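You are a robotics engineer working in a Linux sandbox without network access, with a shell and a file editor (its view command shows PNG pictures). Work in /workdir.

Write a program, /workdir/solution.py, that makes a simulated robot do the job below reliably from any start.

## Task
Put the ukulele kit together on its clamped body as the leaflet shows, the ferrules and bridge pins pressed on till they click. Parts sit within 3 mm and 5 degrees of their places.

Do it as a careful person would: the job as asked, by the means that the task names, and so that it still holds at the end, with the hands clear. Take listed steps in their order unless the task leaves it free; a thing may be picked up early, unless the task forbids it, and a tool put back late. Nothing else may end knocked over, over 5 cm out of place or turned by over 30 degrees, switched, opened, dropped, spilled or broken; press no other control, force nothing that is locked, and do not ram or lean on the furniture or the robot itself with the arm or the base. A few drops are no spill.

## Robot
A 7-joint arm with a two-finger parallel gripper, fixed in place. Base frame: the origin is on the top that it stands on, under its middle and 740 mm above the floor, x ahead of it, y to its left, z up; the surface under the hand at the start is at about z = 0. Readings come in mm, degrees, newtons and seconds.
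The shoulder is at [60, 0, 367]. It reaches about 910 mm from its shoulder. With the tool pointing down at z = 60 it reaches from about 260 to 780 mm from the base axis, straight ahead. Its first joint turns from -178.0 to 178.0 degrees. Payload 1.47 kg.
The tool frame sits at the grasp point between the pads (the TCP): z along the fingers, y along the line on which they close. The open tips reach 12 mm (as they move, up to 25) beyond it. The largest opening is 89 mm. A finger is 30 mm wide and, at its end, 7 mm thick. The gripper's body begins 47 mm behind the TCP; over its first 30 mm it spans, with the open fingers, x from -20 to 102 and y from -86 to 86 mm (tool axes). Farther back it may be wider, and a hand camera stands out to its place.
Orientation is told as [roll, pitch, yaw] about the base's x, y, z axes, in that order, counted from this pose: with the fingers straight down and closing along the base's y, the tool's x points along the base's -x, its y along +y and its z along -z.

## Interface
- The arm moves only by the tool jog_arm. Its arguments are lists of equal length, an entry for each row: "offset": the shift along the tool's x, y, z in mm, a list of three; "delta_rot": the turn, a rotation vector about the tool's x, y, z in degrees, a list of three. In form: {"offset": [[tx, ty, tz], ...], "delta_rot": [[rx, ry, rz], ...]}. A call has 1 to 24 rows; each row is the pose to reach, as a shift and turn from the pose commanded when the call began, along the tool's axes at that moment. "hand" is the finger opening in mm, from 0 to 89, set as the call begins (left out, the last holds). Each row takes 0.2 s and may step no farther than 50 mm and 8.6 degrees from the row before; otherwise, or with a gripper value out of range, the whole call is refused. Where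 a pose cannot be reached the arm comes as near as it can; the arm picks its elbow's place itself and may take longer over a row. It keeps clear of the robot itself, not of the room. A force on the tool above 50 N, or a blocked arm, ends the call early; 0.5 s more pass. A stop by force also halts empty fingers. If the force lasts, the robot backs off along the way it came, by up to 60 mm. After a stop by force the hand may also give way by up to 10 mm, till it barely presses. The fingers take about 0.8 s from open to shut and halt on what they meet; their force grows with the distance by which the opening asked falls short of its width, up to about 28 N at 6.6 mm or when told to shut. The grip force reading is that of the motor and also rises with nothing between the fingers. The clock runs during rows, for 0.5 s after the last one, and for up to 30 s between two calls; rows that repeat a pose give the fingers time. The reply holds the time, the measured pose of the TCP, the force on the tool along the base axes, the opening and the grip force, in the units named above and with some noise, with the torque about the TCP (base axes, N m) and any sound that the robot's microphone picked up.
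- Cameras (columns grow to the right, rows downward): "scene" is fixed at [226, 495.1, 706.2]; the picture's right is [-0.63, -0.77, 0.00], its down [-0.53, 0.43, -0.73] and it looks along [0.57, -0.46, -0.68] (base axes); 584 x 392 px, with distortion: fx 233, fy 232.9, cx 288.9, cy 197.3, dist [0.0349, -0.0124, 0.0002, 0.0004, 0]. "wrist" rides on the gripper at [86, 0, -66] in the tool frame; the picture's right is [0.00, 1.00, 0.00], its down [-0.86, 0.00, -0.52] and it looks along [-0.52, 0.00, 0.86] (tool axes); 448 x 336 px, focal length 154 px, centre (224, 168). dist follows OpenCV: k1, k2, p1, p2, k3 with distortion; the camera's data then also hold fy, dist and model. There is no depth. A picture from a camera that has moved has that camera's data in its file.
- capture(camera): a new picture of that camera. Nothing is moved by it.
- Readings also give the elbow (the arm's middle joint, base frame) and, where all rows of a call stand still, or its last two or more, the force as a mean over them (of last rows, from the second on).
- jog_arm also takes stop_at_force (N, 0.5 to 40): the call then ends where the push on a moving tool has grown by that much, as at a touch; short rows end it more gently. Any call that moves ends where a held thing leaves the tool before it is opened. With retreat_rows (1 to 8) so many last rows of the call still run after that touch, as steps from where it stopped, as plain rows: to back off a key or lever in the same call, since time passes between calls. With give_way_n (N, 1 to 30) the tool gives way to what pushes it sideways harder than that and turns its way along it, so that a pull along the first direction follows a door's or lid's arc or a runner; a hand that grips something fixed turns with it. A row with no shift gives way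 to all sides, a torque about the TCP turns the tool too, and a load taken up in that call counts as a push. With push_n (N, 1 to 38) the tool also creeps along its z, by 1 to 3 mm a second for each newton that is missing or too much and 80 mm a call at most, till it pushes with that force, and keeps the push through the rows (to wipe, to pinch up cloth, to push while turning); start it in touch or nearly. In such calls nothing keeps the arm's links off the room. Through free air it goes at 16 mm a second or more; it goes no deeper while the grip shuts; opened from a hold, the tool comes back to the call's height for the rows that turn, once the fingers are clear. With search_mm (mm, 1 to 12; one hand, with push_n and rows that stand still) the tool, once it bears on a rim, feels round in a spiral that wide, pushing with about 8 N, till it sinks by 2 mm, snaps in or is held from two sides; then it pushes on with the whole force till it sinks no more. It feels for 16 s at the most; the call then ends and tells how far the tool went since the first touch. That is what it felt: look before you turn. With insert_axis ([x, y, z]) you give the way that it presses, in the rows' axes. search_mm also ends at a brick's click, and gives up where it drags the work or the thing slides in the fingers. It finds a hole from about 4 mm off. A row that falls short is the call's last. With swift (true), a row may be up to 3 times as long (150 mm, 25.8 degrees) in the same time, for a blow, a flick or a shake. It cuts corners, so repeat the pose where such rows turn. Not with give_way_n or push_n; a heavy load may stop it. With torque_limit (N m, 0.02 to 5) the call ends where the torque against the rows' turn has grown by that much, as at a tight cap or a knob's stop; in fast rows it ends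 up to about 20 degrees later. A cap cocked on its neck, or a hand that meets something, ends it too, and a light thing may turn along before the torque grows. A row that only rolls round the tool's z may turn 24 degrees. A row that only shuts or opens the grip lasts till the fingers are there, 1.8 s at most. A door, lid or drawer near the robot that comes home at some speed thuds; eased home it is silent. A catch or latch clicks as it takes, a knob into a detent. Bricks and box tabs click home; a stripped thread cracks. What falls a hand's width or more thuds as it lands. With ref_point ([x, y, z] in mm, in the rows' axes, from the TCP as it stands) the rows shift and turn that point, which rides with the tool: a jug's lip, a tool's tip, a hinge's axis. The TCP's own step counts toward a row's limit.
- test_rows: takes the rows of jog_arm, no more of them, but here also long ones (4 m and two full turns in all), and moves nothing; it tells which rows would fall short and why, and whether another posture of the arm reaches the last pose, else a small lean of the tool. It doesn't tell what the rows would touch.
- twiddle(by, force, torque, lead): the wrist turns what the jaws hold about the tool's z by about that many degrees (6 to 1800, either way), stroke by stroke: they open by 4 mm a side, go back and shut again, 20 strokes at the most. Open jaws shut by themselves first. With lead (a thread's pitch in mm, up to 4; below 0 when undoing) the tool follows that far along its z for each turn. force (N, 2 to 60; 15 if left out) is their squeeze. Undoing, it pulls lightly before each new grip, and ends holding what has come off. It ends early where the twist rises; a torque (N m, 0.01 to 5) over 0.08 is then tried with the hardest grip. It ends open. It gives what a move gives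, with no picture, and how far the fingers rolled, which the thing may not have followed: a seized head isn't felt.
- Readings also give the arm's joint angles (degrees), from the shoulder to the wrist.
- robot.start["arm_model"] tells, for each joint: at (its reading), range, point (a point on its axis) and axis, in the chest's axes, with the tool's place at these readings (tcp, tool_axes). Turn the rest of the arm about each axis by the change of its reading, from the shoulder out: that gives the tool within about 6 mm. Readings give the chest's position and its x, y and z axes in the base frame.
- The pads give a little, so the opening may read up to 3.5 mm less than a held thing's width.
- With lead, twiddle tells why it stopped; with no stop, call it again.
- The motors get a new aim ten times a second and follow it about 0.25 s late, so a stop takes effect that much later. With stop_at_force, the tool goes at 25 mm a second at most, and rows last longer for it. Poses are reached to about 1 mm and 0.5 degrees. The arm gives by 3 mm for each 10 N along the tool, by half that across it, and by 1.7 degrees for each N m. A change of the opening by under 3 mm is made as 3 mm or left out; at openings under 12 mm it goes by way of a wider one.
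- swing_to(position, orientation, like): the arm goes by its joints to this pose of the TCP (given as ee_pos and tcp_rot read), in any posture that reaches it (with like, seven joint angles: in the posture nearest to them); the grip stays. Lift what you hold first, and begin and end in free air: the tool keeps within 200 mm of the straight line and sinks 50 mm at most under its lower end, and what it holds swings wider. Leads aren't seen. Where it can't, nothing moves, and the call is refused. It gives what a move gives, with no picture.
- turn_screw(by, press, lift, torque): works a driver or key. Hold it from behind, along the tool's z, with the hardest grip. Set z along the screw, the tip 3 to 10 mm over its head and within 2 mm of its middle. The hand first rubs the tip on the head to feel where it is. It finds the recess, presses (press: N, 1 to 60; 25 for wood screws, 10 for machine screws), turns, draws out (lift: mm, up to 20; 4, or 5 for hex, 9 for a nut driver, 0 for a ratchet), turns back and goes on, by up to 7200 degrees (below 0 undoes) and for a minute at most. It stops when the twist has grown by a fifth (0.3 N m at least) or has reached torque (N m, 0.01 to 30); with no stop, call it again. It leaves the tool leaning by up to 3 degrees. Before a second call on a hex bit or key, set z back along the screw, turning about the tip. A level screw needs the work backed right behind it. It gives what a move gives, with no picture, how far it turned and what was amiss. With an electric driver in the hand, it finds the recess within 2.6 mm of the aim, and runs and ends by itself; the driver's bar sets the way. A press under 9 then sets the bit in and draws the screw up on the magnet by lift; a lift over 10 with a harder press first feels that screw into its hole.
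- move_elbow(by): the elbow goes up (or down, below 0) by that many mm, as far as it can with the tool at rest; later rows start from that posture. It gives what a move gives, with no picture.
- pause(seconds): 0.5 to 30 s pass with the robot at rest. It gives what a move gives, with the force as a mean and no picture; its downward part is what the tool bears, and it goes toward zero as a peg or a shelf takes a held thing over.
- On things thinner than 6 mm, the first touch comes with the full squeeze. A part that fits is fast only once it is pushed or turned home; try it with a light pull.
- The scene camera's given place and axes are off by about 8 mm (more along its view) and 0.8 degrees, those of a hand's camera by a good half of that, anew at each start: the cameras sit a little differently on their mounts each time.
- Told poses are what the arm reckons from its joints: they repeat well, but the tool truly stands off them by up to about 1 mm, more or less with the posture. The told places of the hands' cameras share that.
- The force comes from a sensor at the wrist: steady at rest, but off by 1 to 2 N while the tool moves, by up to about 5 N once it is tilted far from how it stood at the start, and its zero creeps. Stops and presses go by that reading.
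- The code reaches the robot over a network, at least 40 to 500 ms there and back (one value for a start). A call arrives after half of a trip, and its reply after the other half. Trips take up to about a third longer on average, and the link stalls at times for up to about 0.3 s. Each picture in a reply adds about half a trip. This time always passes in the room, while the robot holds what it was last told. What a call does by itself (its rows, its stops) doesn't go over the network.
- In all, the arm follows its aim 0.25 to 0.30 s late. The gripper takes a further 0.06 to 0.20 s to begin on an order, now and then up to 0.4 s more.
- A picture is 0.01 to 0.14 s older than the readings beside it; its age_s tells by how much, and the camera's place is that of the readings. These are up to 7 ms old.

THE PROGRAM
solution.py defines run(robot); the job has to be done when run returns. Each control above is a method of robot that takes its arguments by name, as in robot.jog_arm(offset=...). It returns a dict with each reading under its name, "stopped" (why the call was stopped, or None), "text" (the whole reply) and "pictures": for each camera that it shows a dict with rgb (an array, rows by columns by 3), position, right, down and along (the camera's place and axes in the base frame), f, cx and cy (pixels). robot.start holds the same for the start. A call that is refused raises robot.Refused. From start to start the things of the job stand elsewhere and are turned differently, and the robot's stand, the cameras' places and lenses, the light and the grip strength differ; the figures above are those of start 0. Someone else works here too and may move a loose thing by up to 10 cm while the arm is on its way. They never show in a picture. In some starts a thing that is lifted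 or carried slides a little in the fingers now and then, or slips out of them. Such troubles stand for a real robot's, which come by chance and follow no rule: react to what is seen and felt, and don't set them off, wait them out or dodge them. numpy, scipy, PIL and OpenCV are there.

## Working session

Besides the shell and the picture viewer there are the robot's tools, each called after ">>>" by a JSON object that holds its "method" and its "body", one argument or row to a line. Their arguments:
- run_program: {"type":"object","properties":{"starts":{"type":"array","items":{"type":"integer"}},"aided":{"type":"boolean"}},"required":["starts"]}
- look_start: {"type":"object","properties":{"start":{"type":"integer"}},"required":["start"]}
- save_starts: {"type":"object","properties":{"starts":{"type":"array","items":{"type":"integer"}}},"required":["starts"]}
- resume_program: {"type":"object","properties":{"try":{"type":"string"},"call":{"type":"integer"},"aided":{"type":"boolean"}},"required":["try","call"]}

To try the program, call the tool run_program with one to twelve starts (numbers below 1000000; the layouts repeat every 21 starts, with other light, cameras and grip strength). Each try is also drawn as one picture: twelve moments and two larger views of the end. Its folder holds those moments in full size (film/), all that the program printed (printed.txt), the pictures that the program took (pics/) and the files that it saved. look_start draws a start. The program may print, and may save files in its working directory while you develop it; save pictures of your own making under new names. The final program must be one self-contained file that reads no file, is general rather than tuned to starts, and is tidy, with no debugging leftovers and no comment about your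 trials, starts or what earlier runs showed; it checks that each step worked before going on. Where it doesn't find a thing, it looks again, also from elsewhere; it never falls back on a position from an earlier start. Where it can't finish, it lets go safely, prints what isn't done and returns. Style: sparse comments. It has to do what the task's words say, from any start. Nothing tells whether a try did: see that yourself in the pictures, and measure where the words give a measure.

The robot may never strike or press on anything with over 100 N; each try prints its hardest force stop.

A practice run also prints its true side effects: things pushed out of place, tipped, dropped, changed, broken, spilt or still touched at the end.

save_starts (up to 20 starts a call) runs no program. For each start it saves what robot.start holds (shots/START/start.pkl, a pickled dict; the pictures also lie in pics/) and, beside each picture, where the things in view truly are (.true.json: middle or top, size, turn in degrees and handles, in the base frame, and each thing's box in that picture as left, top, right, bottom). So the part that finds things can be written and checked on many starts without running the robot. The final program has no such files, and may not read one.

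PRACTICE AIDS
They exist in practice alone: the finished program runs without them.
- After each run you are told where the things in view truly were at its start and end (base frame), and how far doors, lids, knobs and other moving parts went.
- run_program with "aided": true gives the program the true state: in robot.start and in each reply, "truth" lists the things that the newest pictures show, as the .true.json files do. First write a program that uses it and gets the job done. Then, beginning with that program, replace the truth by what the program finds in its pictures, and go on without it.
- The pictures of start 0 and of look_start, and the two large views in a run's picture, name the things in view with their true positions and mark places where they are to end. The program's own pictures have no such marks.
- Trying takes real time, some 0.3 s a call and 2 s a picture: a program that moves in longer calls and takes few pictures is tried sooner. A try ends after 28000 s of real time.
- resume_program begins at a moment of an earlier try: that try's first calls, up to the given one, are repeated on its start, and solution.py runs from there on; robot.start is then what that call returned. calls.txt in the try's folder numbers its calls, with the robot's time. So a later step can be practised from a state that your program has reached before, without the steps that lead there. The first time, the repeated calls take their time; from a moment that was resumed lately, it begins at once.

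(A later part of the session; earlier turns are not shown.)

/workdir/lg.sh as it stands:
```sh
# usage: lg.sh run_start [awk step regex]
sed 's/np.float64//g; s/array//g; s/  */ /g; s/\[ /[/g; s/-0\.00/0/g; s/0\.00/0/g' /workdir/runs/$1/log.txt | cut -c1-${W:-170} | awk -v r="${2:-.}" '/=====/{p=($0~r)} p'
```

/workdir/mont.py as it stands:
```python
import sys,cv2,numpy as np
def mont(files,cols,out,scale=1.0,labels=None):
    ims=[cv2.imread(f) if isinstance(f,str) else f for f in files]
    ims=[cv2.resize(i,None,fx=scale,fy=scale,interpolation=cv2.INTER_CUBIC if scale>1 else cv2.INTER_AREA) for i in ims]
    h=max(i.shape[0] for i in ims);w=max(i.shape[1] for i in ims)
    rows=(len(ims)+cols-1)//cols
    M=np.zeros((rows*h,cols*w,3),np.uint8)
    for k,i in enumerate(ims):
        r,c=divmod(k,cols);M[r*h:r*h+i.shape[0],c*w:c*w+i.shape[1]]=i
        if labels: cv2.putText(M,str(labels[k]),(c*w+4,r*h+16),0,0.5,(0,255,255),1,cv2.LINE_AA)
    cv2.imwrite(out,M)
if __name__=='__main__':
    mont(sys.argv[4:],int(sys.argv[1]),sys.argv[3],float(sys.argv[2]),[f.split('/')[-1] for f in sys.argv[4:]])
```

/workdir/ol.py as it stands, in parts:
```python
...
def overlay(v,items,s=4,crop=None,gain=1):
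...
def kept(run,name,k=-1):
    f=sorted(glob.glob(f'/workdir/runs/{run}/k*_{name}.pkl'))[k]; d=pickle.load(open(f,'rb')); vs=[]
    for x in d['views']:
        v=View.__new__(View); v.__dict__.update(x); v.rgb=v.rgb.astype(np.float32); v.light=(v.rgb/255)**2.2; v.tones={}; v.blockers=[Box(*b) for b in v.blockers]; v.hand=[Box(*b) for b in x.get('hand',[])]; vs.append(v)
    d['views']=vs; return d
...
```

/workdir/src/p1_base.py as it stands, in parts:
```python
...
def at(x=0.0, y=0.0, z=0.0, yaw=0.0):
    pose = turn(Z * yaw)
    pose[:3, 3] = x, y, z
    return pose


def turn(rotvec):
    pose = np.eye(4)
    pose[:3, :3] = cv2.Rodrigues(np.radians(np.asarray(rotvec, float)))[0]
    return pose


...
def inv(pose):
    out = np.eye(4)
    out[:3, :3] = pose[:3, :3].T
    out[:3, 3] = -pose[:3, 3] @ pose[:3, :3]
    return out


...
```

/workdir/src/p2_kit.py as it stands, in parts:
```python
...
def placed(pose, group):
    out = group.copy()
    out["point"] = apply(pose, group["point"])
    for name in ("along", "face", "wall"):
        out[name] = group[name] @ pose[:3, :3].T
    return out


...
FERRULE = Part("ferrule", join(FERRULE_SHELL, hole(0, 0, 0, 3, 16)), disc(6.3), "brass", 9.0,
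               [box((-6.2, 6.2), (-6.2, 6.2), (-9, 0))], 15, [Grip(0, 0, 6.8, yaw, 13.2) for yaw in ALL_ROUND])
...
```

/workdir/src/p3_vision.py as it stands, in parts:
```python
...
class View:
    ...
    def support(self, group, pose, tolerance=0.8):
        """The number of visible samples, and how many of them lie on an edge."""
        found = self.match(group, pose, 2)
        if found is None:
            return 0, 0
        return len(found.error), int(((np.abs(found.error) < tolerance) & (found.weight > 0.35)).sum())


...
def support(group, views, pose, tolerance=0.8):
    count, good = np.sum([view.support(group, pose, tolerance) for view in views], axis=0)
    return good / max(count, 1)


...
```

>>> {"method": "run_program", "body": {
  "starts": [76,77,74,64,66,65,51,52,54,57,58,59]
}}

```text
start 76: the program ran to its end; ended at 1796 s after 1202 calls; force stops 1, the hardest at 50 N; side effects: none; picture: runs/028_start76/film.png
truly, at the start (base frame, mm): ukulele neck middle [383.0, -38.0, 31.0], turned -94.0 degrees; fretboard middle [97.0, -241.0, 15.0], turned -88.0 degrees; bridge middle [172.0, -10.0, 5.0], turned -21.0 degrees; carved rosette middle [248.0, 72.0, 6.0], turned -95.0 degrees; bone nut middle [294.0, -665.0, 18.0], turned 9.0 degrees; bone saddle middle [332.0, -659.0, 19.0], turned 9.0 degrees; brass ferrule middle [216.0, -658.0, 18.0], turned -81.0 degrees; brass ferrule middle [222.0, -697.0, 18.0], turned -81.0 degrees; brass ferrule middle [251.0, -652.0, 18.0], turned -81.0 degrees; bridge pin middle [183.0, -703.0, 14.0], turned -81.0 degrees; brass ferrule middle [258.0, -691.0, 18.0], turned -81.0 degrees; parts holder middle [237.0, -674.0, 8.0], turned -81.0 degrees
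truly, at the end (base frame, mm): ukulele neck middle [281.0, -189.0, 51.0], turned -90.0 degrees; fretboard middle [280.0, -260.0, 69.0], turned -90.0 degrees; bridge middle [279.0, -509.0, 71.0], turned -90.0 degrees; carved rosette middle [280.0, -402.0, 65.0], turned 150.0 degrees; bone nut middle [279.0, -153.0, 71.0], turned 90.0 degrees; bone saddle middle [279.0, -501.0, 76.0], turned -90.0 degrees; bridge pin middle [273.0, -516.0, 76.0], turned -60.0 degrees; brass ferrule middle [298.0, -65.0, 64.0], turned -23.0 degrees; bridge pin middle [259.0, -516.0, 76.0], turned 0.0 degrees; brass ferrule middle [264.0, -107.0, 64.0], turned -126.0 degrees; bridge pin middle [301.0, -516.0, 76.0], turned -60.0 degrees; brass ferrule middle [298.0, -107.0, 64.0], turned -26.0 degrees; bridge pin middle [287.0, -516.0, 76.0], turned -1.0 degrees; brass ferrule middle [305.0, -131.0, 66.0], turned -8.0 degrees; parts holder middle [237.0, -675.0, 8.0], turned -81.0 degrees; fretboard rest middle [97.0, -240.0, 6.0], turned -88.0 degrees
ferrule 4 - the ferrule 4 did not click
The ukulele is put together.

start 77: the program ran to its end; ended at 1426 s after 980 calls; force stops 0; side effects: none; picture: runs/028_start77/film.png
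truly, at the start (base frame, mm): ukulele neck middle [376.0, 31.0, 31.0], turned -91.0 degrees; fretboard middle [140.0, -222.0, 15.0], turned -92.0 degrees; bridge middle [201.0, 14.0, 5.0], turned 1.0 degrees; carved rosette middle [217.0, 125.0, 6.0], turned -117.0 degrees; bone nut middle [282.0, -621.0, 18.0], turned 38.0 degrees; bone saddle middle [312.0, -598.0, 19.0], turned 38.0 degrees; brass ferrule middle [210.0, -651.0, 18.0], turned -52.0 degrees; bridge pin middle [174.0, -730.0, 14.0], turned -52.0 degrees; brass ferrule middle [234.0, -683.0, 18.0], turned -52.0 degrees; brass ferrule middle [238.0, -629.0, 18.0], turned -52.0 degrees; brass ferrule middle [263.0, -661.0, 18.0], turned -52.0 degrees; parts holder middle [236.0, -656.0, 8.0], turned -52.0 degrees
truly, at the end (base frame, mm): ukulele neck middle [280.0, -139.0, 51.0], turned -90.0 degrees; fretboard middle [280.0, -211.0, 69.0], turned -90.0 degrees; bridge middle [280.0, -459.0, 71.0], turned -90.0 degrees; carved rosette middle [280.0, -352.0, 65.0], turned 119.0 degrees; bone nut middle [280.0, -104.0, 71.0], turned 90.0 degrees; bone saddle middle [279.0, -451.0, 76.0], turned -90.0 degrees; bridge pin middle [273.0, -466.0, 76.0], turned -15.0 degrees; bridge pin middle [259.0, -466.0, 76.0], turned 30.0 degrees; bridge pin middle [301.0, -466.0, 76.0], turned -31.0 degrees; bridge pin middle [287.0, -466.0, 76.0], turned 0.0 degrees; parts holder middle [236.0, -656.0, 8.0], turned -52.0 degrees; fretboard rest middle [140.0, -220.0, 6.0], turned -92.0 degrees; leaflet middle [580.0, -194.0, 133.0], turned -95.0 degrees
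ferrule 1 - the ferrule 1 is not in the holder
The ukulele is put together.

start 74: the program ran to its end; ended at 989 s after 607 calls; force stops 0; side effects: none; picture: runs/028_start74/film.png
truly, at the start (base frame, mm): ukulele neck middle [465.0, -474.0, 31.0], turned 133.0 degrees; fretboard middle [531.0, -153.0, 15.0], turned 128.0 degrees; bridge middle [688.0, -286.0, 5.0], turned -99.0 degrees; carved rosette middle [727.0, -451.0, 6.0], turned 117.0 degrees; bone nut middle [180.0, 68.0, 18.0], turned -137.0 degrees; bone saddle middle [152.0, 42.0, 19.0], turned -137.0 degrees; bridge pin middle [304.0, 157.0, 14.0], turned 133.0 degrees; brass ferrule middle [249.0, 105.0, 18.0], turned 133.0 degrees; bridge pin middle [277.0, 186.0, 14.0], turned 133.0 degrees; brass ferrule middle [222.0, 134.0, 18.0], turned 133.0 degrees; bridge pin middle [278.0, 132.0, 14.0], turned 133.0 degrees; brass ferrule middle [223.0, 80.0, 18.0], turned 133.0 degrees; brass ferrule middle [195.0, 109.0, 18.0], turned 133.0 degrees; parts holder middle [222.0, 107.0, 8.0], turned 133.0 degrees
truly, at the end (base frame, mm): ukulele neck middle [480.0, -311.0, 51.0], turned 135.0 degrees; fretboard middle [430.0, -260.0, 69.0], turned 135.0 degrees; bridge middle [688.0, -286.0, 5.0], turned -99.0 degrees; carved rosette middle [727.0, -451.0, 6.0], turned 117.0 degrees; bone nut middle [506.0, -336.0, 71.0], turned 135.0 degrees; bone saddle middle [152.0, 42.0, 19.0], turned -137.0 degrees; brass ferrule middle [556.0, -411.0, 64.0], turned 60.0 degrees; brass ferrule middle [580.0, -387.0, 64.0], turned 62.0 degrees; brass ferrule middle [526.0, -381.0, 64.0], turned 64.0 degrees; brass ferrule middle [550.0, -357.0, 64.0], turned 68.0 degrees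; neck rest middle [463.0, -472.0, 14.0], turned 133.0 degrees; fretboard rest middle [532.0, -154.0, 6.0], turned 128.0 degrees
rosette - the fingers met something on the way to the rosette
rosette - the fingers met something on the way to the rosette
rosette - the fingers met something on the way to the rosette
rosette - the fingers met something on the way to the rosette
rosette - the fingers met something on the way to the rosette
Stopped: the fingers met something on the way to the rosette.
Not done: rosette, bridge, bridge pin 1, bridge pin 2, bridge pin 3, bridge pin 4, saddle.

start 64: the program ran to its end; ended at 1421 s after 964 calls; force stops 0; side effects: none; picture: runs/028_start64/film.png
truly, at the start (base frame, mm): ukulele neck middle [661.0, 104.0, 31.0], turned -141.0 degrees; fretboard middle [244.0, 131.0, 15.0], turned -124.0 degrees; bridge middle [429.0, 299.0, 5.0], turned -47.0 degrees; carved rosette middle [578.0, 287.0, 6.0], turned -171.0 degrees; bone nut middle [171.0, -396.0, 18.0], turned -58.0 degrees; bone saddle middle [191.0, -428.0, 19.0], turned -58.0 degrees; brass ferrule middle [147.0, -321.0, 18.0], turned -148.0 degrees; brass ferrule middle [113.0, -342.0, 18.0], turned -148.0 degrees; brass ferrule middle [166.0, -351.0, 18.0], turned -148.0 degrees; brass ferrule middle [132.0, -373.0, 18.0], turned -148.0 degrees; parts holder middle [140.0, -347.0, 8.0], turned -148.0 degrees; leaflet middle [681.0, -168.0, 133.0], turned -133.0 degrees; mug middle [234.0, -643.0, 48.0], turned -45.0 degrees
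truly, at the end (base frame, mm): ukulele neck middle [451.0, 58.0, 51.0], turned -134.0 degrees; fretboard middle [400.0, 7.0, 69.0], turned -134.0 degrees; bridge middle [227.0, -169.0, 71.0], turned -135.0 degrees; carved rosette middle [302.0, -93.0, 65.0], turned 135.0 degrees; bone saddle middle [231.0, -163.0, 76.0], turned -135.0 degrees; bridge pin middle [217.0, -169.0, 76.0], turned -120.0 degrees; bridge pin middle [207.0, -159.0, 77.0], turned -84.0 degrees; bridge pin middle [237.0, -189.0, 76.0], turned -120.0 degrees; bridge pin middle [227.0, -179.0, 76.0], turned -126.0 degrees; parts holder middle [138.0, -348.0, 8.0], turned -148.0 degrees; fretboard rest middle [245.0, 133.0, 6.0], turned -124.0 degrees
ferrule 2 - it slipped out of the fingers
ferrule 2 - the fingers met something on the way to the ferrule 2
bridge - it slipped out of the fingers
The ukulele is put together.

start 66: the program ran to its end; ended at 1207 s after 793 calls; force stops 0; side effects: none; picture: runs/028_start66/film.png
truly, at the start (base frame, mm): ukulele neck middle [365.0, 373.0, 31.0], turned -89.0 degrees; fretboard middle [189.0, 250.0, 15.0], turned -94.0 degrees; bridge middle [51.0, 444.0, 5.0], turned -18.0 degrees; carved rosette middle [143.0, 438.0, 6.0], turned -57.0 degrees; bone nut middle [425.0, -268.0, 18.0], turned -25.0 degrees; bone saddle middle [459.0, -284.0, 19.0], turned -25.0 degrees; brass ferrule middle [364.0, -218.0, 18.0], turned -115.0 degrees; brass ferrule middle [347.0, -254.0, 18.0], turned -115.0 degrees; brass ferrule middle [397.0, -233.0, 18.0], turned -115.0 degrees; brass ferrule middle [380.0, -269.0, 18.0], turned -115.0 degrees; neck rest middle [365.0, 370.0, 14.0], turned -89.0 degrees; leaflet middle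 [585.0, 216.0, 133.0], turned -85.0 degrees
truly, at the end (base frame, mm): ukulele neck middle [279.0, 260.0, 51.0], turned -90.0 degrees; fretboard middle [279.0, 188.0, 69.0], turned -89.0 degrees; bridge middle [280.0, -59.0, 71.0], turned -90.0 degrees; carved rosette middle [280.0, 48.0, 65.0], turned -121.0 degrees; bone nut middle [278.0, 296.0, 71.0], turned -89.0 degrees; bone saddle middle [281.0, -51.0, 76.0], turned -90.0 degrees; bridge pin middle [273.0, -66.0, 77.0], turned -90.0 degrees; bridge pin middle [259.0, -66.0, 76.0], turned -90.0 degrees; bridge pin middle [301.0, -66.0, 76.0], turned -90.0 degrees; bridge pin middle [287.0, -66.0, 76.0], turned -90.0 degrees; parts holder middle [371.0, -244.0, 8.0], turned -115.0 degrees; fretboard rest middle [189.0, 252.0, 6.0], turned -94.0 degrees; leaflet middle [585.0, 216.0, 133.0], turned -85.0 degrees
The ukulele is put together.

start 65: the program ran to its end; ended at 1508 s after 805 calls; force stops 0; side effects: none; picture: runs/028_start65/film.png
truly, at the start (base frame, mm): ukulele neck middle [398.0, 499.0, 31.0], turned -89.0 degrees; fretboard middle [105.0, 344.0, 15.0], turned -72.0 degrees; bridge middle [112.0, 544.0, 5.0], turned 1.0 degrees; carved rosette middle [184.0, 528.0, 6.0], turned -69.0 degrees; bone nut middle [421.0, -79.0, 18.0], turned 14.0 degrees; bone saddle middle [458.0, -70.0, 19.0], turned 14.0 degrees; brass ferrule middle [342.0, -78.0, 18.0], turned -76.0 degrees; brass ferrule middle [352.0, -116.0, 18.0], turned -76.0 degrees; brass ferrule middle [377.0, -69.0, 18.0], turned -76.0 degrees; brass ferrule middle [387.0, -108.0, 18.0], turned -76.0 degrees; parts holder middle [364.0, -93.0, 8.0], turned -76.0 degrees; leaflet middle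 [585.0, 309.0, 133.0], turned -94.0 degrees; mug middle [620.0, -290.0, 48.0], turned 0.0 degrees
truly, at the end (base frame, mm): ukulele neck middle [279.0, 360.0, 51.0], turned -90.0 degrees; fretboard middle [280.0, 288.0, 69.0], turned -90.0 degrees; bridge middle [280.0, 41.0, 71.0], turned -90.0 degrees; carved rosette middle [280.0, 148.0, 65.0], turned -120.0 degrees; bone nut middle [279.0, 396.0, 71.0], turned -90.0 degrees; bone saddle middle [280.0, 48.0, 76.0], turned -90.0 degrees; bridge pin middle [273.0, 34.0, 76.0], turned 0.0 degrees; brass ferrule middle [296.0, 484.0, 64.0], turned -7.0 degrees; bridge pin middle [259.0, 34.0, 77.0], turned -30.0 degrees; brass ferrule middle [262.0, 483.0, 64.0], turned 7.0 degrees; bridge pin middle [301.0, 34.0, 76.0], turned -45.0 degrees; bridge pin middle [287.0, 34.0, 76.0], turned -30.0 degrees; parts holder middle [364.0, -93.0, 8.0], turned -76.0 degrees; fretboard rest middle [104.0, 346.0, 6.0], turned -72.0 degrees; leaflet middle [585.0, 309.0, 133.0], turned -94.0 degrees
The ukulele is put together.

start 51: the program ran to its end; ended at 1828 s after 1029 calls; force stops 0; side effects: none; picture: runs/028_start51/film.png
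truly, at the start (base frame, mm): ukulele neck middle [569.0, 48.0, 31.0], turned -135.0 degrees; fretboard middle [325.0, 136.0, 15.0], turned -144.0 degrees; bridge middle [485.0, 310.0, 5.0], turned -62.0 degrees; carved rosette middle [632.0, 271.0, 6.0], turned -136.0 degrees; bone nut middle [225.0, -363.0, 18.0], turned -14.0 degrees; bone saddle middle [262.0, -372.0, 19.0], turned -14.0 degrees; brass ferrule middle [156.0, -325.0, 18.0], turned -104.0 degrees; brass ferrule middle [146.0, -364.0, 18.0], turned -104.0 degrees; brass ferrule middle [191.0, -334.0, 18.0], turned -104.0 degrees; brass ferrule middle [181.0, -373.0, 18.0], turned -104.0 degrees; neck rest middle [567.0, 46.0, 14.0], turned -135.0 degrees
truly, at the end (base frame, mm): ukulele neck middle [453.0, 57.0, 51.0], turned -135.0 degrees; fretboard middle [402.0, 6.0, 69.0], turned -135.0 degrees; bridge middle [227.0, -169.0, 71.0], turned -135.0 degrees; carved rosette middle [303.0, -93.0, 65.0], turned 164.0 degrees; bone nut middle [479.0, 82.0, 71.0], turned -135.0 degrees; bone saddle middle [233.0, -163.0, 76.0], turned -135.0 degrees; bridge pin middle [217.0, -169.0, 76.0], turned -60.0 degrees; bridge pin middle [207.0, -159.0, 76.0], turned -60.0 degrees; bridge pin middle [237.0, -188.0, 77.0], turned -75.0 degrees; bridge pin middle [227.0, -179.0, 76.0], turned -99.0 degrees; parts holder middle [169.0, -349.0, 8.0], turned -104.0 degrees; fretboard rest middle [326.0, 137.0, 6.0], turned -144.0 degrees; leaflet middle [617.0, -222.0, 133.0], turned -139.0 degrees
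rosette - the rosette would not go in
The ukulele is put together.

start 52: the program ran to its end; ended at 1239 s after 897 calls; force stops 0; side effects: none; picture: runs/028_start52/film.png
truly, at the start (base frame, mm): ukulele neck middle [622.0, 98.0, 31.0], turned -135.0 degrees; fretboard middle [233.0, 97.0, 15.0], turned -141.0 degrees; bridge middle [456.0, 290.0, 5.0], turned -54.0 degrees; carved rosette middle [551.0, 276.0, 6.0], turned -163.0 degrees; bone nut middle [197.0, -370.0, 18.0], turned -41.0 degrees; bone saddle middle [225.0, -395.0, 19.0], turned -41.0 degrees; bridge pin middle [96.0, -254.0, 14.0], turned -131.0 degrees; brass ferrule middle [153.0, -304.0, 18.0], turned -131.0 degrees; bridge pin middle [70.0, -284.0, 14.0], turned -131.0 degrees; brass ferrule middle [127.0, -334.0, 18.0], turned -131.0 degrees; brass ferrule middle [154.0, -358.0, 18.0], turned -131.0 degrees; parts holder middle [153.0, -331.0, 8.0], turned -131.0 degrees; mug middle [234.0, -643.0, 48.0], turned -45.0 degrees
truly, at the end (base frame, mm): ukulele neck middle [454.0, 56.0, 51.0], turned -135.0 degrees; fretboard middle [403.0, 6.0, 69.0], turned -136.0 degrees; bridge middle [226.0, -169.0, 71.0], turned -135.0 degrees; carved rosette middle [303.0, -93.0, 65.0], turned 135.0 degrees; bone nut middle [480.0, 82.0, 71.0], turned -136.0 degrees; bone saddle middle [232.0, -164.0, 76.0], turned -135.0 degrees; bridge pin middle [217.0, -169.0, 76.0], turned -90.0 degrees; bridge pin middle [207.0, -159.0, 76.0], turned -91.0 degrees; bridge pin middle [237.0, -189.0, 76.0], turned -105.0 degrees; bridge pin middle [227.0, -179.0, 76.0], turned -90.0 degrees; parts holder middle [153.0, -331.0, 8.0], turned -131.0 degrees; fretboard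 rest middle [235.0, 98.0, 6.0], turned -141.0 degrees; leaflet middle [620.0, -173.0, 133.0], turned -137.0 degrees
fretboard - the fingers did not get hold of the fretboard
fretboard - the hand met something on its way
The ukulele is put together.

start 54: the program ran to its end; ended at 2070 s after 1403 calls; force stops 0; side effects: none; picture: runs/028_start54/film.png
truly, at the start (base frame, mm): ukulele neck middle [588.0, 42.0, 31.0], turned -136.0 degrees; fretboard middle [345.0, 166.0, 15.0], turned -149.0 degrees; bridge middle [482.0, 333.0, 5.0], turned -31.0 degrees; carved rosette middle [531.0, 241.0, 6.0], turned -156.0 degrees; bone nut middle [124.0, -335.0, 18.0], turned -35.0 degrees; bone saddle middle [155.0, -356.0, 19.0], turned -35.0 degrees; brass ferrule middle [73.0, -275.0, 18.0], turned -125.0 degrees; brass ferrule middle [50.0, -308.0, 18.0], turned -125.0 degrees; brass ferrule middle [102.0, -295.0, 18.0], turned -125.0 degrees; brass ferrule middle [79.0, -328.0, 18.0], turned -125.0 degrees; fretboard rest middle [346.0, 166.0, 6.0], turned -149.0 degrees; neck rest middle [586.0, 40.0, 14.0], turned -136.0 degrees; leaflet middle [657.0, -181.0, 133.0], turned -129.0 degrees
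truly, at the end (base frame, mm): ukulele neck middle [454.0, 57.0, 51.0], turned -135.0 degrees; fretboard middle [403.0, 6.0, 69.0], turned -135.0 degrees; bridge middle [227.0, -168.0, 71.0], turned -135.0 degrees; carved rosette middle [302.0, -93.0, 65.0], turned 165.0 degrees; bone saddle middle [232.0, -163.0, 76.0], turned -135.0 degrees; bridge pin middle [217.0, -168.0, 77.0], turned -75.0 degrees; bridge pin middle [207.0, -158.0, 77.0], turned -60.0 degrees; bridge pin middle [237.0, -188.0, 76.0], turned -105.0 degrees; bridge pin middle [227.0, -178.0, 76.0], turned -105.0 degrees; parts holder middle [79.0, -300.0, 8.0], turned -123.0 degrees; fretboard rest middle [346.0, 166.0, 6.0], turned -149.0 degrees
ferrule 1 - it slipped out of the fingers
ferrule 1 - the ferrule 1 was not found
bridge - it slipped out of the fingers
saddle - it slipped out of the fingers
saddle - the fingers did not get hold of the saddle
The ukulele is put together.

start 57: the program ran to its end; ended at 1284 s after 831 calls; force stops 0; side effects: none; picture: runs/028_start57/film.png
truly, at the start (base frame, mm): ukulele neck middle [652.0, 115.0, 31.0], turned -134.0 degrees; fretboard middle [360.0, 163.0, 15.0], turned -101.0 degrees; bridge middle [505.0, 273.0, 5.0], turned -72.0 degrees; carved rosette middle [577.0, 235.0, 6.0], turned -132.0 degrees; bone nut middle [220.0, -361.0, 18.0], turned -37.0 degrees; bone saddle middle [251.0, -384.0, 19.0], turned -37.0 degrees; brass ferrule middle [172.0, -299.0, 18.0], turned -127.0 degrees; brass ferrule middle [147.0, -331.0, 18.0], turned -127.0 degrees; brass ferrule middle [200.0, -321.0, 18.0], turned -127.0 degrees; brass ferrule middle [176.0, -353.0, 18.0], turned -127.0 degrees; leaflet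 middle [566.0, -248.0, 133.0], turned -133.0 degrees; neck rest middle [650.0, 113.0, 14.0], turned -134.0 degrees; parts holder middle [174.0, -326.0, 8.0], turned -127.0 degrees
truly, at the end (base frame, mm): ukulele neck middle [453.0, 57.0, 51.0], turned -135.0 degrees; fretboard middle [402.0, 6.0, 69.0], turned -135.0 degrees; bridge middle [227.0, -169.0, 71.0], turned -135.0 degrees; carved rosette middle [303.0, -93.0, 65.0], turned -165.0 degrees; bone nut middle [478.0, 84.0, 71.0], turned -135.0 degrees; bone saddle middle [232.0, -163.0, 76.0], turned -135.0 degrees; bridge pin middle [217.0, -169.0, 76.0], turned -90.0 degrees; bridge pin middle [207.0, -159.0, 76.0], turned -90.0 degrees; bridge pin middle [237.0, -188.0, 76.0], turned -105.0 degrees; bridge pin middle [227.0, -178.0, 76.0], turned -90.0 degrees; parts holder middle [174.0, -326.0, 8.0], turned -127.0 degrees; leaflet middle [566.0, -248.0, 133.0], turned -133.0 degrees; fretboard rest middle [360.0, 164.0, 6.0], turned -101.0 degrees
The ukulele is put together.

start 58: the program ran to its end; ended at 1792 s after 1108 calls; force stops 0; side effects: none; picture: runs/028_start58/film.png
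truly, at the start (base frame, mm): ukulele neck middle [647.0, -385.0, 31.0], turned -176.0 degrees; fretboard middle [495.0, -94.0, 15.0], turned -177.0 degrees; bridge middle [733.0, -53.0, 5.0], turned -57.0 degrees; carved rosette middle [682.0, -167.0, 6.0], turned 174.0 degrees; bone nut middle [91.0, -433.0, 18.0], turned -66.0 degrees; bone saddle middle [106.0, -468.0, 19.0], turned -66.0 degrees; brass ferrule middle [78.0, -356.0, 18.0], turned -156.0 degrees; bridge pin middle [11.0, -303.0, 14.0], turned -156.0 degrees; brass ferrule middle [42.0, -372.0, 18.0], turned -156.0 degrees; brass ferrule middle [93.0, -389.0, 18.0], turned -156.0 degrees; brass ferrule middle [56.0, -405.0, 18.0], turned -156.0 degrees; parts holder middle [67.0, -380.0, 8.0], turned -156.0 degrees; mug middle [-90.0, -620.0, 48.0], turned -90.0 degrees; leaflet middle [515.0, -576.0, 133.0], turned -179.0 degrees
truly, at the end (base frame, mm): ukulele neck middle [560.0, -278.0, 51.0], turned -179.0 degrees; fretboard middle [488.0, -278.0, 69.0], turned -179.0 degrees; bridge middle [240.0, -280.0, 71.0], turned 180.0 degrees; carved rosette middle [348.0, -280.0, 65.0], turned 120.0 degrees; bone nut middle [595.0, -276.0, 71.0], turned -179.0 degrees; bone saddle middle [248.0, -280.0, 76.0], turned 180.0 degrees; brass ferrule middle [641.0, -259.0, 64.0], turned -84.0 degrees; parts holder middle [67.0, -380.0, 8.0], turned -156.0 degrees; fretboard rest middle [497.0, -93.0, 6.0], turned -177.0 degrees; leaflet middle [515.0, -576.0, 133.0], turned -179.0 degrees
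saddle - the saddle is not where it was
The ukulele is put together.

start 59: the program ran to its end; ended at 1181 s after 810 calls; force stops 0; side effects: none; picture: runs/028_start59/film.png
truly, at the start (base frame, mm): ukulele neck middle [561.0, 24.0, 31.0], turned -128.0 degrees; fretboard middle [333.0, 76.0, 15.0], turned -137.0 degrees; bridge middle [318.0, 214.0, 5.0], turned -40.0 degrees; carved rosette middle [440.0, 200.0, 6.0], turned -157.0 degrees; bone nut middle [105.0, -429.0, 18.0], turned -53.0 degrees; bone saddle middle [128.0, -459.0, 19.0], turned -53.0 degrees; brass ferrule middle [75.0, -356.0, 18.0], turned -143.0 degrees; brass ferrule middle [43.0, -380.0, 18.0], turned -143.0 degrees; brass ferrule middle [97.0, -385.0, 18.0], turned -143.0 degrees; brass ferrule middle [65.0, -409.0, 18.0], turned -143.0 degrees; neck rest middle [559.0, 22.0, 14.0], turned -128.0 degrees; leaflet middle [497.0, -335.0, 133.0], turned -130.0 degrees
truly, at the end (base frame, mm): ukulele neck middle [383.0, -14.0, 51.0], turned -135.0 degrees; fretboard middle [332.0, -65.0, 69.0], turned -135.0 degrees; bridge middle [156.0, -239.0, 71.0], turned -135.0 degrees; carved rosette middle [232.0, -164.0, 65.0], turned 136.0 degrees; bone nut middle [408.0, 12.0, 71.0], turned -136.0 degrees; bone saddle middle [161.0, -234.0, 76.0], turned -135.0 degrees; bridge pin middle [146.0, -239.0, 76.0], turned -120.0 degrees; bridge pin middle [136.0, -230.0, 77.0], turned -120.0 degrees; bridge pin middle [166.0, -259.0, 76.0], turned -120.0 degrees; bridge pin middle [156.0, -249.0, 76.0], turned -120.0 degrees; parts holder middle [70.0, -382.0, 8.0], turned -143.0 degrees; leaflet middle [497.0, -335.0, 133.0], turned -130.0 degrees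; fretboard rest middle [334.0, 77.0, 6.0], turned -137.0 degrees
The ukulele is put together.
```

```bash
cd /workdir; W=170 sh lg.sh 028_start76 '= ferrule 4' | awk '/push/{n++; if(n%4)next} {print}' | head -150
```

```text
===== ferrule 4 459.2
choose 1.66 (0, 0, 6.8, 0, 13.2, 0, 0, None) 270 [-74.00 722.00 42.00 173.00 0 8.00] [-29.00 232.00 88.00 118.00 0 8.00] 
source 1.0 0.8 391 [0.08 -0.30 0.11 0 0 -0.05] [236.33 -674.73 13.06]
item 0.84 86 0.91 [-0.10 0.11 0.01 0 0 0]
at [0.64 0.27 -0.07 0.12 0 -0.11] [-0.20 0.30 0.10]
closed 13.6 27.6 [-0.10 0.20 0.20]
in hand 0.71 42 [-0.02 0.03 0 0 0.02 0]
in hand 0.78 37 [-5.24 0.18 0 -0.01 0.12 0]
socket 0.95 236 [0.23 0.08 0.23] [0.59 -0.60 0.11 -0.02 0.03 0.09]
gauge 4.37 [-0.10 0.40 0.10]
settled (0, 0) [-0.29 -0.03 -0.27 0.21 0.22 -0.09]
down [-0.10 -0.23 15.33 0.21 0.22 -0.09] [-0.10 0.30 0.60]
 push 4.17 1.7 [0.20 -1.20] [-0.80 -3.30 8.20] 13.6
 push 8.34 7.1 [0.40 -2.80] [-0.70 -2.30 4.50] 13.6
 push 13.14 13.2 [0.30 -3.00] [0 -0.10 0] 13.6
 push 4.8 1.2 [-0.50 -0.60] [-3.20 -0.80 13.20] 9.6
 push 11.2 10.8 [-2.60 -0.70] [0.60 0.10 2.10] 12.4
press 30 12.4 -7.7
 push 1.2 0.0 [0 0] [-1.80 1.10 6.60] 12.4
 !! 560.0 [] stopped in row 3: the force on the tool passed its limit at 50 N (the 12.4 [258.8, -109.2, 84.0]
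press 38 12.4 -9.3
TROUBLE the ferrule 4 did not click
 straighten 0 [-5.00 -33.00 -56.00 171.00 0 41.00 66.00] [-18.00 -25.00 -37.00 170 18.00 43.00 53.00]
in place ferrule 4 0.52 50 [0.24 -0.14 -0.11 0 0 0] 0
 straighten 0 [-28.00 -26.00 -44.00 176.00 20 35.00 54.00] [-28.00 -26.00 -44.00 176.00 20 35.00 54.00]
sightings [262.84 -108.55 0] [[261.0, -119.0, 63.0], [287.0, -67.0, 63.0], [253.0, -67.0, 63.0]]
 straighten 0 [-20 -28.00 -36.00 177.00 28.00 30 62.00] [-19.00 -28.00 -38.00 178.00 26.00 30 64.00]
 straighten 0 [8.00 0 -36.00 151.00 -5.00 60 -4.00] [8.00 0 -36.00 151.00 -5.00 60 -4.00]
make out [264.84 -120.55 62.83] 0.49 (False, False, ([263.92, -119.78, 71.35]), -89) []
 straighten 0 [12.00 -31.00 -70 174.00 -38.00 29.00 -78.00] [-20 -18.00 -20 176.00 14.00 24.00 -112.00]
 straighten 0 [-31.00 -21.00 38.00 171.00 -28.00 37.00 -52.00] [-34.00 -22.00 42.00 171.00 -24.00 36.00 -54.00]
make out [294.84 -58.55 62.83] 0.55 (False, False, ([294.17, -62.50, 71.34]), 177) []
make out [262.84 -58.55 62.83] 0.61 (False, False, ([261.26, -62.10, 71.34]), -113) []
 straighten 0 [-35.00 -21.00 47.00 173.00 12.00 30 119.00] [-12.00 -17.00 17.00 173.00 -11.00 30 134.00]
 straighten 0 [-4.00 -24.00 -44.00 172.00 12.00 44.00 47.00] [-12.00 -22.00 -33.00 171.00 19.00 45.00 42.00]
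make out [252.84 -66.55 62.83] 0.22 (False, False, ([254.75, -66.99, 71.33]), 122) []
make out [260.84 -58.55 62.83] 0.44 (False, False, ([257.92, -63.82, 71.34]), 11) []
 straighten 0 [-12.00 -63.00 -46.00 173.00 -33.00 62.00 -63.00] [-23.00 -56.00 -34.00 174.00 -19.00 57.00 -73.00]
sightings [262.84 -108.55 0] [[295.0, -59.0, 63.0], [261.0, -59.0, 63.0], [263.0, -121.0, 63.0], [295.0, -101.0, 63.0], [315.0, -69.0, 13.0]]
 straighten 0 [-9.00 -23.00 -47.00 177.00 -13.00 20 -81.00] [-24.00 -19.00 -23.00 177.00 14.00 20 -98.00]
make out [294.84 -100.55 62.83] 0.54 (False, False, ([294.72, -106.15, 71.34]), 165) []
make out [314.84 -82.55 13.21] 0 None []
 straighten 323.53 [-124.00 50 149.00 137.00 -32.00 97.00 135.00] [8.00 -41.00 0 140 -11.00 85.00 109.00]
make out [296.84 -58.55 62.83] 0 None []
make out [318.84 -66.55 13.21] 0 None []
make out [314.84 -90.55 13.21] 0 None []
 !! short ((4.655272154791907), (0.4759160973337955)) [-64.9, 54.5, -24.9, 71.4, 37.1, 56.0, -79.5] [0.10 0.50 0.10]
 straighten 0 [-39.00 61.00 -37.00 72.00 2.00 48.00 -99.00] [-50 56.00 -20 72.00 -18.00 49.00 -89.00]
sightings [257.33 -691.56 0] [[329.0, -564.0, 13.0], [345.0, -560.0, 13.0], [349.0, -568.0, 13.0], [357.0, -552.0, 13.0]]
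 straighten 0 [-32.00 71.00 -43.00 61.00 34.00 68.00 111.00] [-55.00 62.00 -1.00 62.00 -10 63.00 130]
make out [327.33 -563.56 13.21] 0 None []
make out [349.33 -561.56 13.21] 0 None []
make out [361.33 -535.56 13.21] 0 None []
make out [365.33 -527.56 13.21] 0 None []
make out [333.33 -561.56 13.21] 0 None []
make out [347.33 -553.56 13.21] 0 None []
choose 3.37 (0, 0, 11.8, 180, 13.2, -3, 0, (-16, 34)) 0 [-16.00 211.00 88.00 263.00 0 -16.00] True 
source 0.63 0.77 38 [0.73 0 0 0 0 -2.18] [260.97 -62.77 71.33]
at [0.19 0.52 0.69 0.14 -0.10 0.14] [0.30 0.30 0]
floor -0.3 [0.10 0.50 0.50]
closed 12.8 28.2 [0.70 0.20 0.30]
 !! 853.0 ['heard: pop'] 12.8 [387.5, -289.6, 43.5]
put down [-41.00 438.00 29.00 251.00 0 34.00] [396.51 -284.92 15.82]
 !! short ((111.80662852989552), (0.2999999999999957)) [-62.1, 53.2, 31.3, 59.7, 175.2, -94.9, -136.8] [0.10 0.60 0.20]
 straighten 308.93 [-62.00 53.00 31.00 60 175.00 -95.00 -137.00] [-78.00 19.00 34.00 103.00 7.00 86.00 34.00]
 straighten 0 [-76.00 29.00 35.00 131.00 -58.00 37.00 -53.00] [-23.00 24.00 -17.00 135.00 -22.00 22.00 -78.00]
make out [404.51 -280.92 4.00] 0.73 (True, False, ([405.65, -279.62, 9.00]), -4) []
choose 0.02 (0, 0, 6.8, 150, 13.2, 0, 0, None) 270 [-39.00 445.00 28.00 275.00 0 0] [-28.00 230 86.00 268.00 0 0] 
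source 0.78 0.6 87 [-0.05 -0.02 0 0 0 -2.49] [405.63 -279.56 9.00]
at [0.15 0.10 0.03 -0.10 -0.10 -0.32] [0.40 0.70 -0.20]
closed 13.6 27.9 [0.40 0.60 0.10]
in hand 0.73 41 [0.16 0.06 0 -0.01 -0.08 0.01]
in hand 0.71 41 [-0.08 -0.01 0 -0.02 -0.16 0.01]
socket 0.82 229 [0.11 0.06 0.15] [-1.10 0.12 0.70 -0.03 0.03 -0.24]
gauge 0.31 [0.40 0.50 -0.20]
settled (0, 0) [0.46 -0.31 -0.20 0.07 0.36 0.10]
down [0.11 0.04 13.50 0.07 0.36 0.10] [0.10 -0.10 0]
 push 1.2 1.2 [-0.40 0.20] [0 -0.20 0] 13.6
 push 6.0 5.7 [0 -0.10] [-0.20 -0.20 0.20] 13.6
 push 10.8 10.4 [-0.10 0] [-0.10 -0.20 0] 13.6
 push 2.4 0.2 [0 -0.20] [0.70 0.40 5.60] 9.2
 !! 977.3 ['heard: snap'] 9.2 [263.8, -107.0, 92.7]
 push 8.0 1.6 [-0.10 0.30] [-1.00 1.20 20.60] 9.2
press 30 9.2 -0.69
```

```bash
cd /workdir; W=200 sh lg.sh 028_start74 '= (room|rosette)' | head -40
```

```text
===== room 47.2
choose 0.08 (-55, 0, 4.7, 180, 37.5, 0, 0.0, None) 0 [-21.00 542.00 38.00 149.00 0 0] True 
choose 7.39 (0, 0, 5.2, 0, 53.8, 0, 0.0, None) 180 [-34.00 804.00 33.00 181.00 0 28.00] True 
choose 0.04 (0, -36, 8, 90, 29.5, 0, 0.0, None) 0 [-25.00 656.00 26.00 197.00 0 0] True 
===== rosette 812.9
spot rosette ((1.88), ([727.93, -450.53, 11.36]), 147, 0)
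choose 10.0 (0, 0, 5.2, 180, 53.8, 0, 0, None) 150 [-34.00 804.00 33.00 331.00 0 -28.00] [-31.00 317.00 92.00 166.00 0 -28.00] 
choose 7.41 (0, 0, 5.2, 180, 53.8, 0, 0.0, None) 0 [-34.00 804.00 33.00 181.00 0 28.00] True 
source 1.0 0.78 60 [0.15 -0.74 -0.21 0 0 0] [727.34 -451.00 11.14]
 !! short ((3.4204516759340393), (0.20581566895641965)) [-36.1, 94.3, 30.8, 19.8, -55.8, 48.1, -130.7] [-0.10 0 0.40]
at [1.84 -1.45 -0.94 -0.08 -0.40 0.04] [-0.30 0.30 0.10]
TROUBLE the fingers met something on the way to the rosette
 !! short ((3.7087307737507196), (0.6276140344183742)) [-40.0, 85.9, 26.8, 35.1, -56.4, 43.3, -124.5] [0 0.30 0.10]
spot rosette ((1.87), ([727.49, -450.46, 11.00]), 148, 0)
choose 11.94 (0, 0, 5.2, 180, 53.8, 0, 0, None) 150 [-34.00 804.00 32.00 332.00 0 -28.00] [-31.00 317.00 92.00 166.00 0 -28.00] 
choose 9.38 (0, 0, 5.2, 0, 53.8, 0, 0.0, None) 180 [-34.00 804.00 32.00 182.00 0 28.00] True 
source 1.0 0.77 60 [0.69 -0.33 -0.14 0 0 0] [727.52 -451.22 10.87]
 !! short ((10.865966022941882), (0.5072127595219099)) [-27.8, 92.0, -15.9, 23.4, -1.5, 41.9, -140.7] [0.20 -0.30 0.30]
at [-4.90 -0.08 -8.54 -0.24 0 -0.08] [0.20 -0.30 0.30]
TROUBLE the fingers met something on the way to the rosette
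spot rosette ((1.86), ([727.60, -450.19, 10.83]), 148, 0)
choose 13.95 (0, 0, 5.2, 180, 53.8, 0, 0, None) 150 [-34.00 804.00 32.00 331.00 0 -28.00] [-31.00 317.00 92.00 166.00 0 -28.00] 
choose 9.48 (0, 0, 5.2, 0, 53.8, 0, 0.0, None) 210 [-34.00 804.00 32.00 212.00 0 28.00] True 
source 1.0 0.78 120 [-0.20 -0.48 0.48 0 0 0] [727.38 -450.66 11.31]
 !! short ((3.3215767843982635), (0.10039078486841506)) [-38.1, 90.0, 3.8, 25.7, 18.3, 42.9, -47.4] [-0.30 -0.40 0.40]
 !! short ((7.765125938472574), (0.17907677361092547)) [-38.4, 92.0, 5.4, 22.6, 16.1, 43.8, -46.6] [-0.40 -0.30 0.40]
at [0.83 -1.38 -7.60 -0.15 0 0.10] [-0.40 -0.30 0.40]
TROUBLE the fingers met something on the way to the rosette
spot rosette ((1.87), ([727.56, -450.51, 11.19]), 147, 0)
choose 13.97 (0, 0, 5.2, 180, 53.8, 0, 0, None) 150 [-34.00 804.00 32.00 331.00 0 -28.00] [-31.00 317.00 92.00 166.00 0 -28.00] 
choose 11.48 (0, 0, 5.2, 0, 53.8, 0, 0.0, None) 210 [-34.00 804.00 32.00 212.00 0 28.00] True 
source 0.98 0.79 60 [0.42 -0.15 -0.14 0 0 0] [727.62 -450.95 11.05]
 !! short ((8.122424547291079), (0.21114713616176106)) [-29.4, 93.6, -9.2, 20.1, -9.7, 43.4, -138.8] [0.20 -0.20 0.50]
at [-2.72 -0.17 -6.78 -0.02 -0.10 -0.03] [0.20 -0.20 0.50]
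TROUBLE the fingers met something on the way to the rosette
spot rosette ((1.87), ([727.68, -450.69, 11.03]), 148, 0)
choose 15.98 (0, 0, 5.2, 180, 53.8, 0, 0, None) 150 [-34.00 804.00 32.00 331.00 0 -28.00] [-31.00 317.00 92.00 166.00 0 -28.00] 
choose 11.51 (0, 0, 5.2, 0, 53.8, 0, 0.0, None) 210 [-34.00 804.00 32.00 212.00 0 28.00] True 
source 1.0 0.75 120 [-0.38 0.08 0.32 0 0 0] [727.31 -450.60 11.35]
 !! short ((4.43622711018258), (0.26527223640222625)) [-37.6, 90.8, 0.9, 23.4, 21.8, 44.6, -48.0] [0.10 -0.40 0.30]
```

```bash
cd /workdir; ls runs/028_start76 | grep -i ferrule | head -40; cat > t2.py <<'E'
from ol import *
run='028_start76'
ims=[]
for k in (6,7):
    d=kept(run,'ferrule_hand',k); v=d['views'][0]; held=d['before']; pinch=d['pinch']
    sight=pinch-(inv(v.tool)@v.pose)[:3,3]; frame=at(*pinch)@turn(Y*np.degrees(np.arctan2(sight[0],sight[2])))
    g=placed(inv(frame)@held,FERRULE.edges); start=v.tool@frame
    print([round(support(g,[v],start@at(x)),2) for x in np.arange(-6,3)])
    row=[overlay(v,[],8,crop=(194,150,60,60),gain=1.3)]
    for x in (0,-5.24):
        row.append(overlay(v,[(g,start@at(x))],8,crop=(194,150,60,60),gain=1.3))
    ims.append(np.hstack(row))
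cv2.imwrite('v/a.png',np.vstack(ims))
E
python3 t2.py
```

```text
k012_ferrule1_src.pkl
k013_ferrule_hand.pkl
k014_ferrule_hand.pkl
k015_ferrule1_sock.pkl
k016_ferrule2_src.pkl
k017_ferrule_hand.pkl
k018_ferrule_hand.pkl
k019_ferrule2_sock.pkl
k020_ferrule3_src.pkl
k021_ferrule_hand.pkl
k022_ferrule_hand.pkl
k023_ferrule3_sock.pkl
k024_ferrule4_src.pkl
k025_ferrule_hand.pkl
k026_ferrule_hand.pkl
k027_ferrule4_sock.pkl
k028_ferrule4_done.pkl
k029_wideferrule4.pkl
k030_smallferrule.pkl
k031_smallferrule.pkl
k032_smallferrule.pkl
k033_smallferrule.pkl
k034_smallferrule.pkl
k035_wideferrule4.pkl
k036_smallferrule.pkl
k037_smallferrule.pkl
k038_smallferrule.pkl
k039_smallferrule.pkl
k040_smallferrule.pkl
k041_wideferrule4.pkl
k042_smallferrule.pkl
k043_smallferrule.pkl
k044_smallferrule.pkl
k045_smallferrule.pkl
k046_smallferrule.pkl
k047_smallferrule.pkl
k048_ferrule4_src.pkl
k049_smallferrule.pkl
k050_ferrule4_src.pkl
k051_ferrule_hand.pkl
[np.float64(0.4), np.float64(0.31), np.float64(0.24), np.float64(0.21), np.float64(0.21), np.float64(0.36), np.float64(0.76), np.float64(0.45), np.float64(0.36)]
[np.float64(0.48), np.float64(0.71), np.float64(0.24), np.float64(0.24), np.float64(0.17), np.float64(0.24), np.float64(0.71), np.float64(0.31), np.float64(0.38)]
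```

View /workdir/v/a.png

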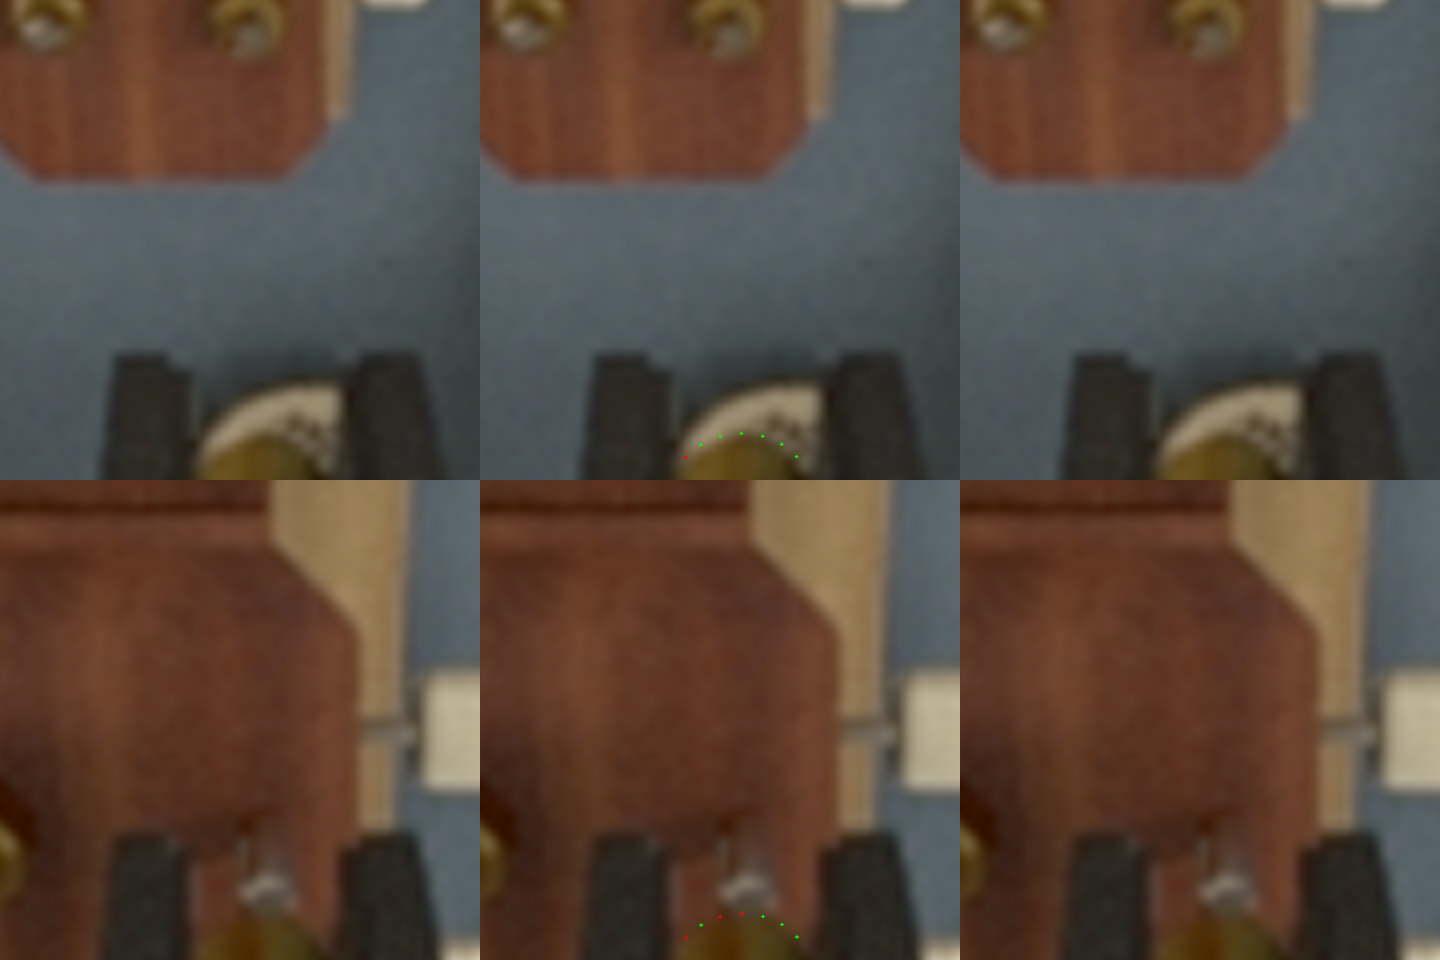

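```bash
cd /workdir; sed -i 's/(194,150,60,60)/(199,195,50,50)/g' t2.py; python3 t2.py >/dev/null; grep -h "^in hand" runs/02[68]_*/log.txt | awk '{gsub(/\[|\]/," "); if ($5>1.2||$5<-1.2||$7>1.5||$7<-1.5) print}' | head -70
```

```text
in hand 0.91 151  -2.62 -0.25  1.43 -0.31  0.13 -0.39 
in hand 0.86 308  -2.00 -0.01  2.50  0.32  1.24  0.07 
in hand 0.91 305   1.76  0.06  0.53  0.23  7.68 -0.38 
in hand 0.59 76   1.22 -0.20  0.00  0.03 -0.56 -0.11 
in hand 0.87 151  -1.29 -0.28 -0.21  0.19  1.82 -0.26 
in hand 0.9 51  -1.45  0.32 -0.00  0.05 -1.46 -0.05 
in hand 0.9 52   1.27 -0.42  0.00 -0.01  2.87  0.03 
in hand 0.85 320  -3.35 -0.14  4.14  0.53  0.79 -0.17 
in hand 0.83 323  -2.93 -0.16  3.21 -0.08  0.42  0.11 
in hand 0.88 280   1.24  0.00  0.37 -0.07  4.51  0.15 
in hand 0.84 280   0.13 -0.03  2.90 -0.16  5.43  0.26 
in hand 0.86 277   1.75 -0.01 -2.39  0.09  3.19 -0.08 
in hand 0.71 282   0.16 -0.02  2.08  0.02  4.03  0.16 
in hand 0.75 282   0.20  0.00 -1.94 -0.05  0.05  0.11 
in hand 0.85 321  -0.84  0.06  1.99 -0.16  0.21  0.02 
in hand 0.93 320  -3.35  0.02  3.64 -0.55  0.01  0.58 
in hand 0.77 74   1.33 -0.11  0.00  0.03 -2.17  0.43 
in hand 0.78 37  -5.24  0.18  0.00 -0.01  0.12  0.00 
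```

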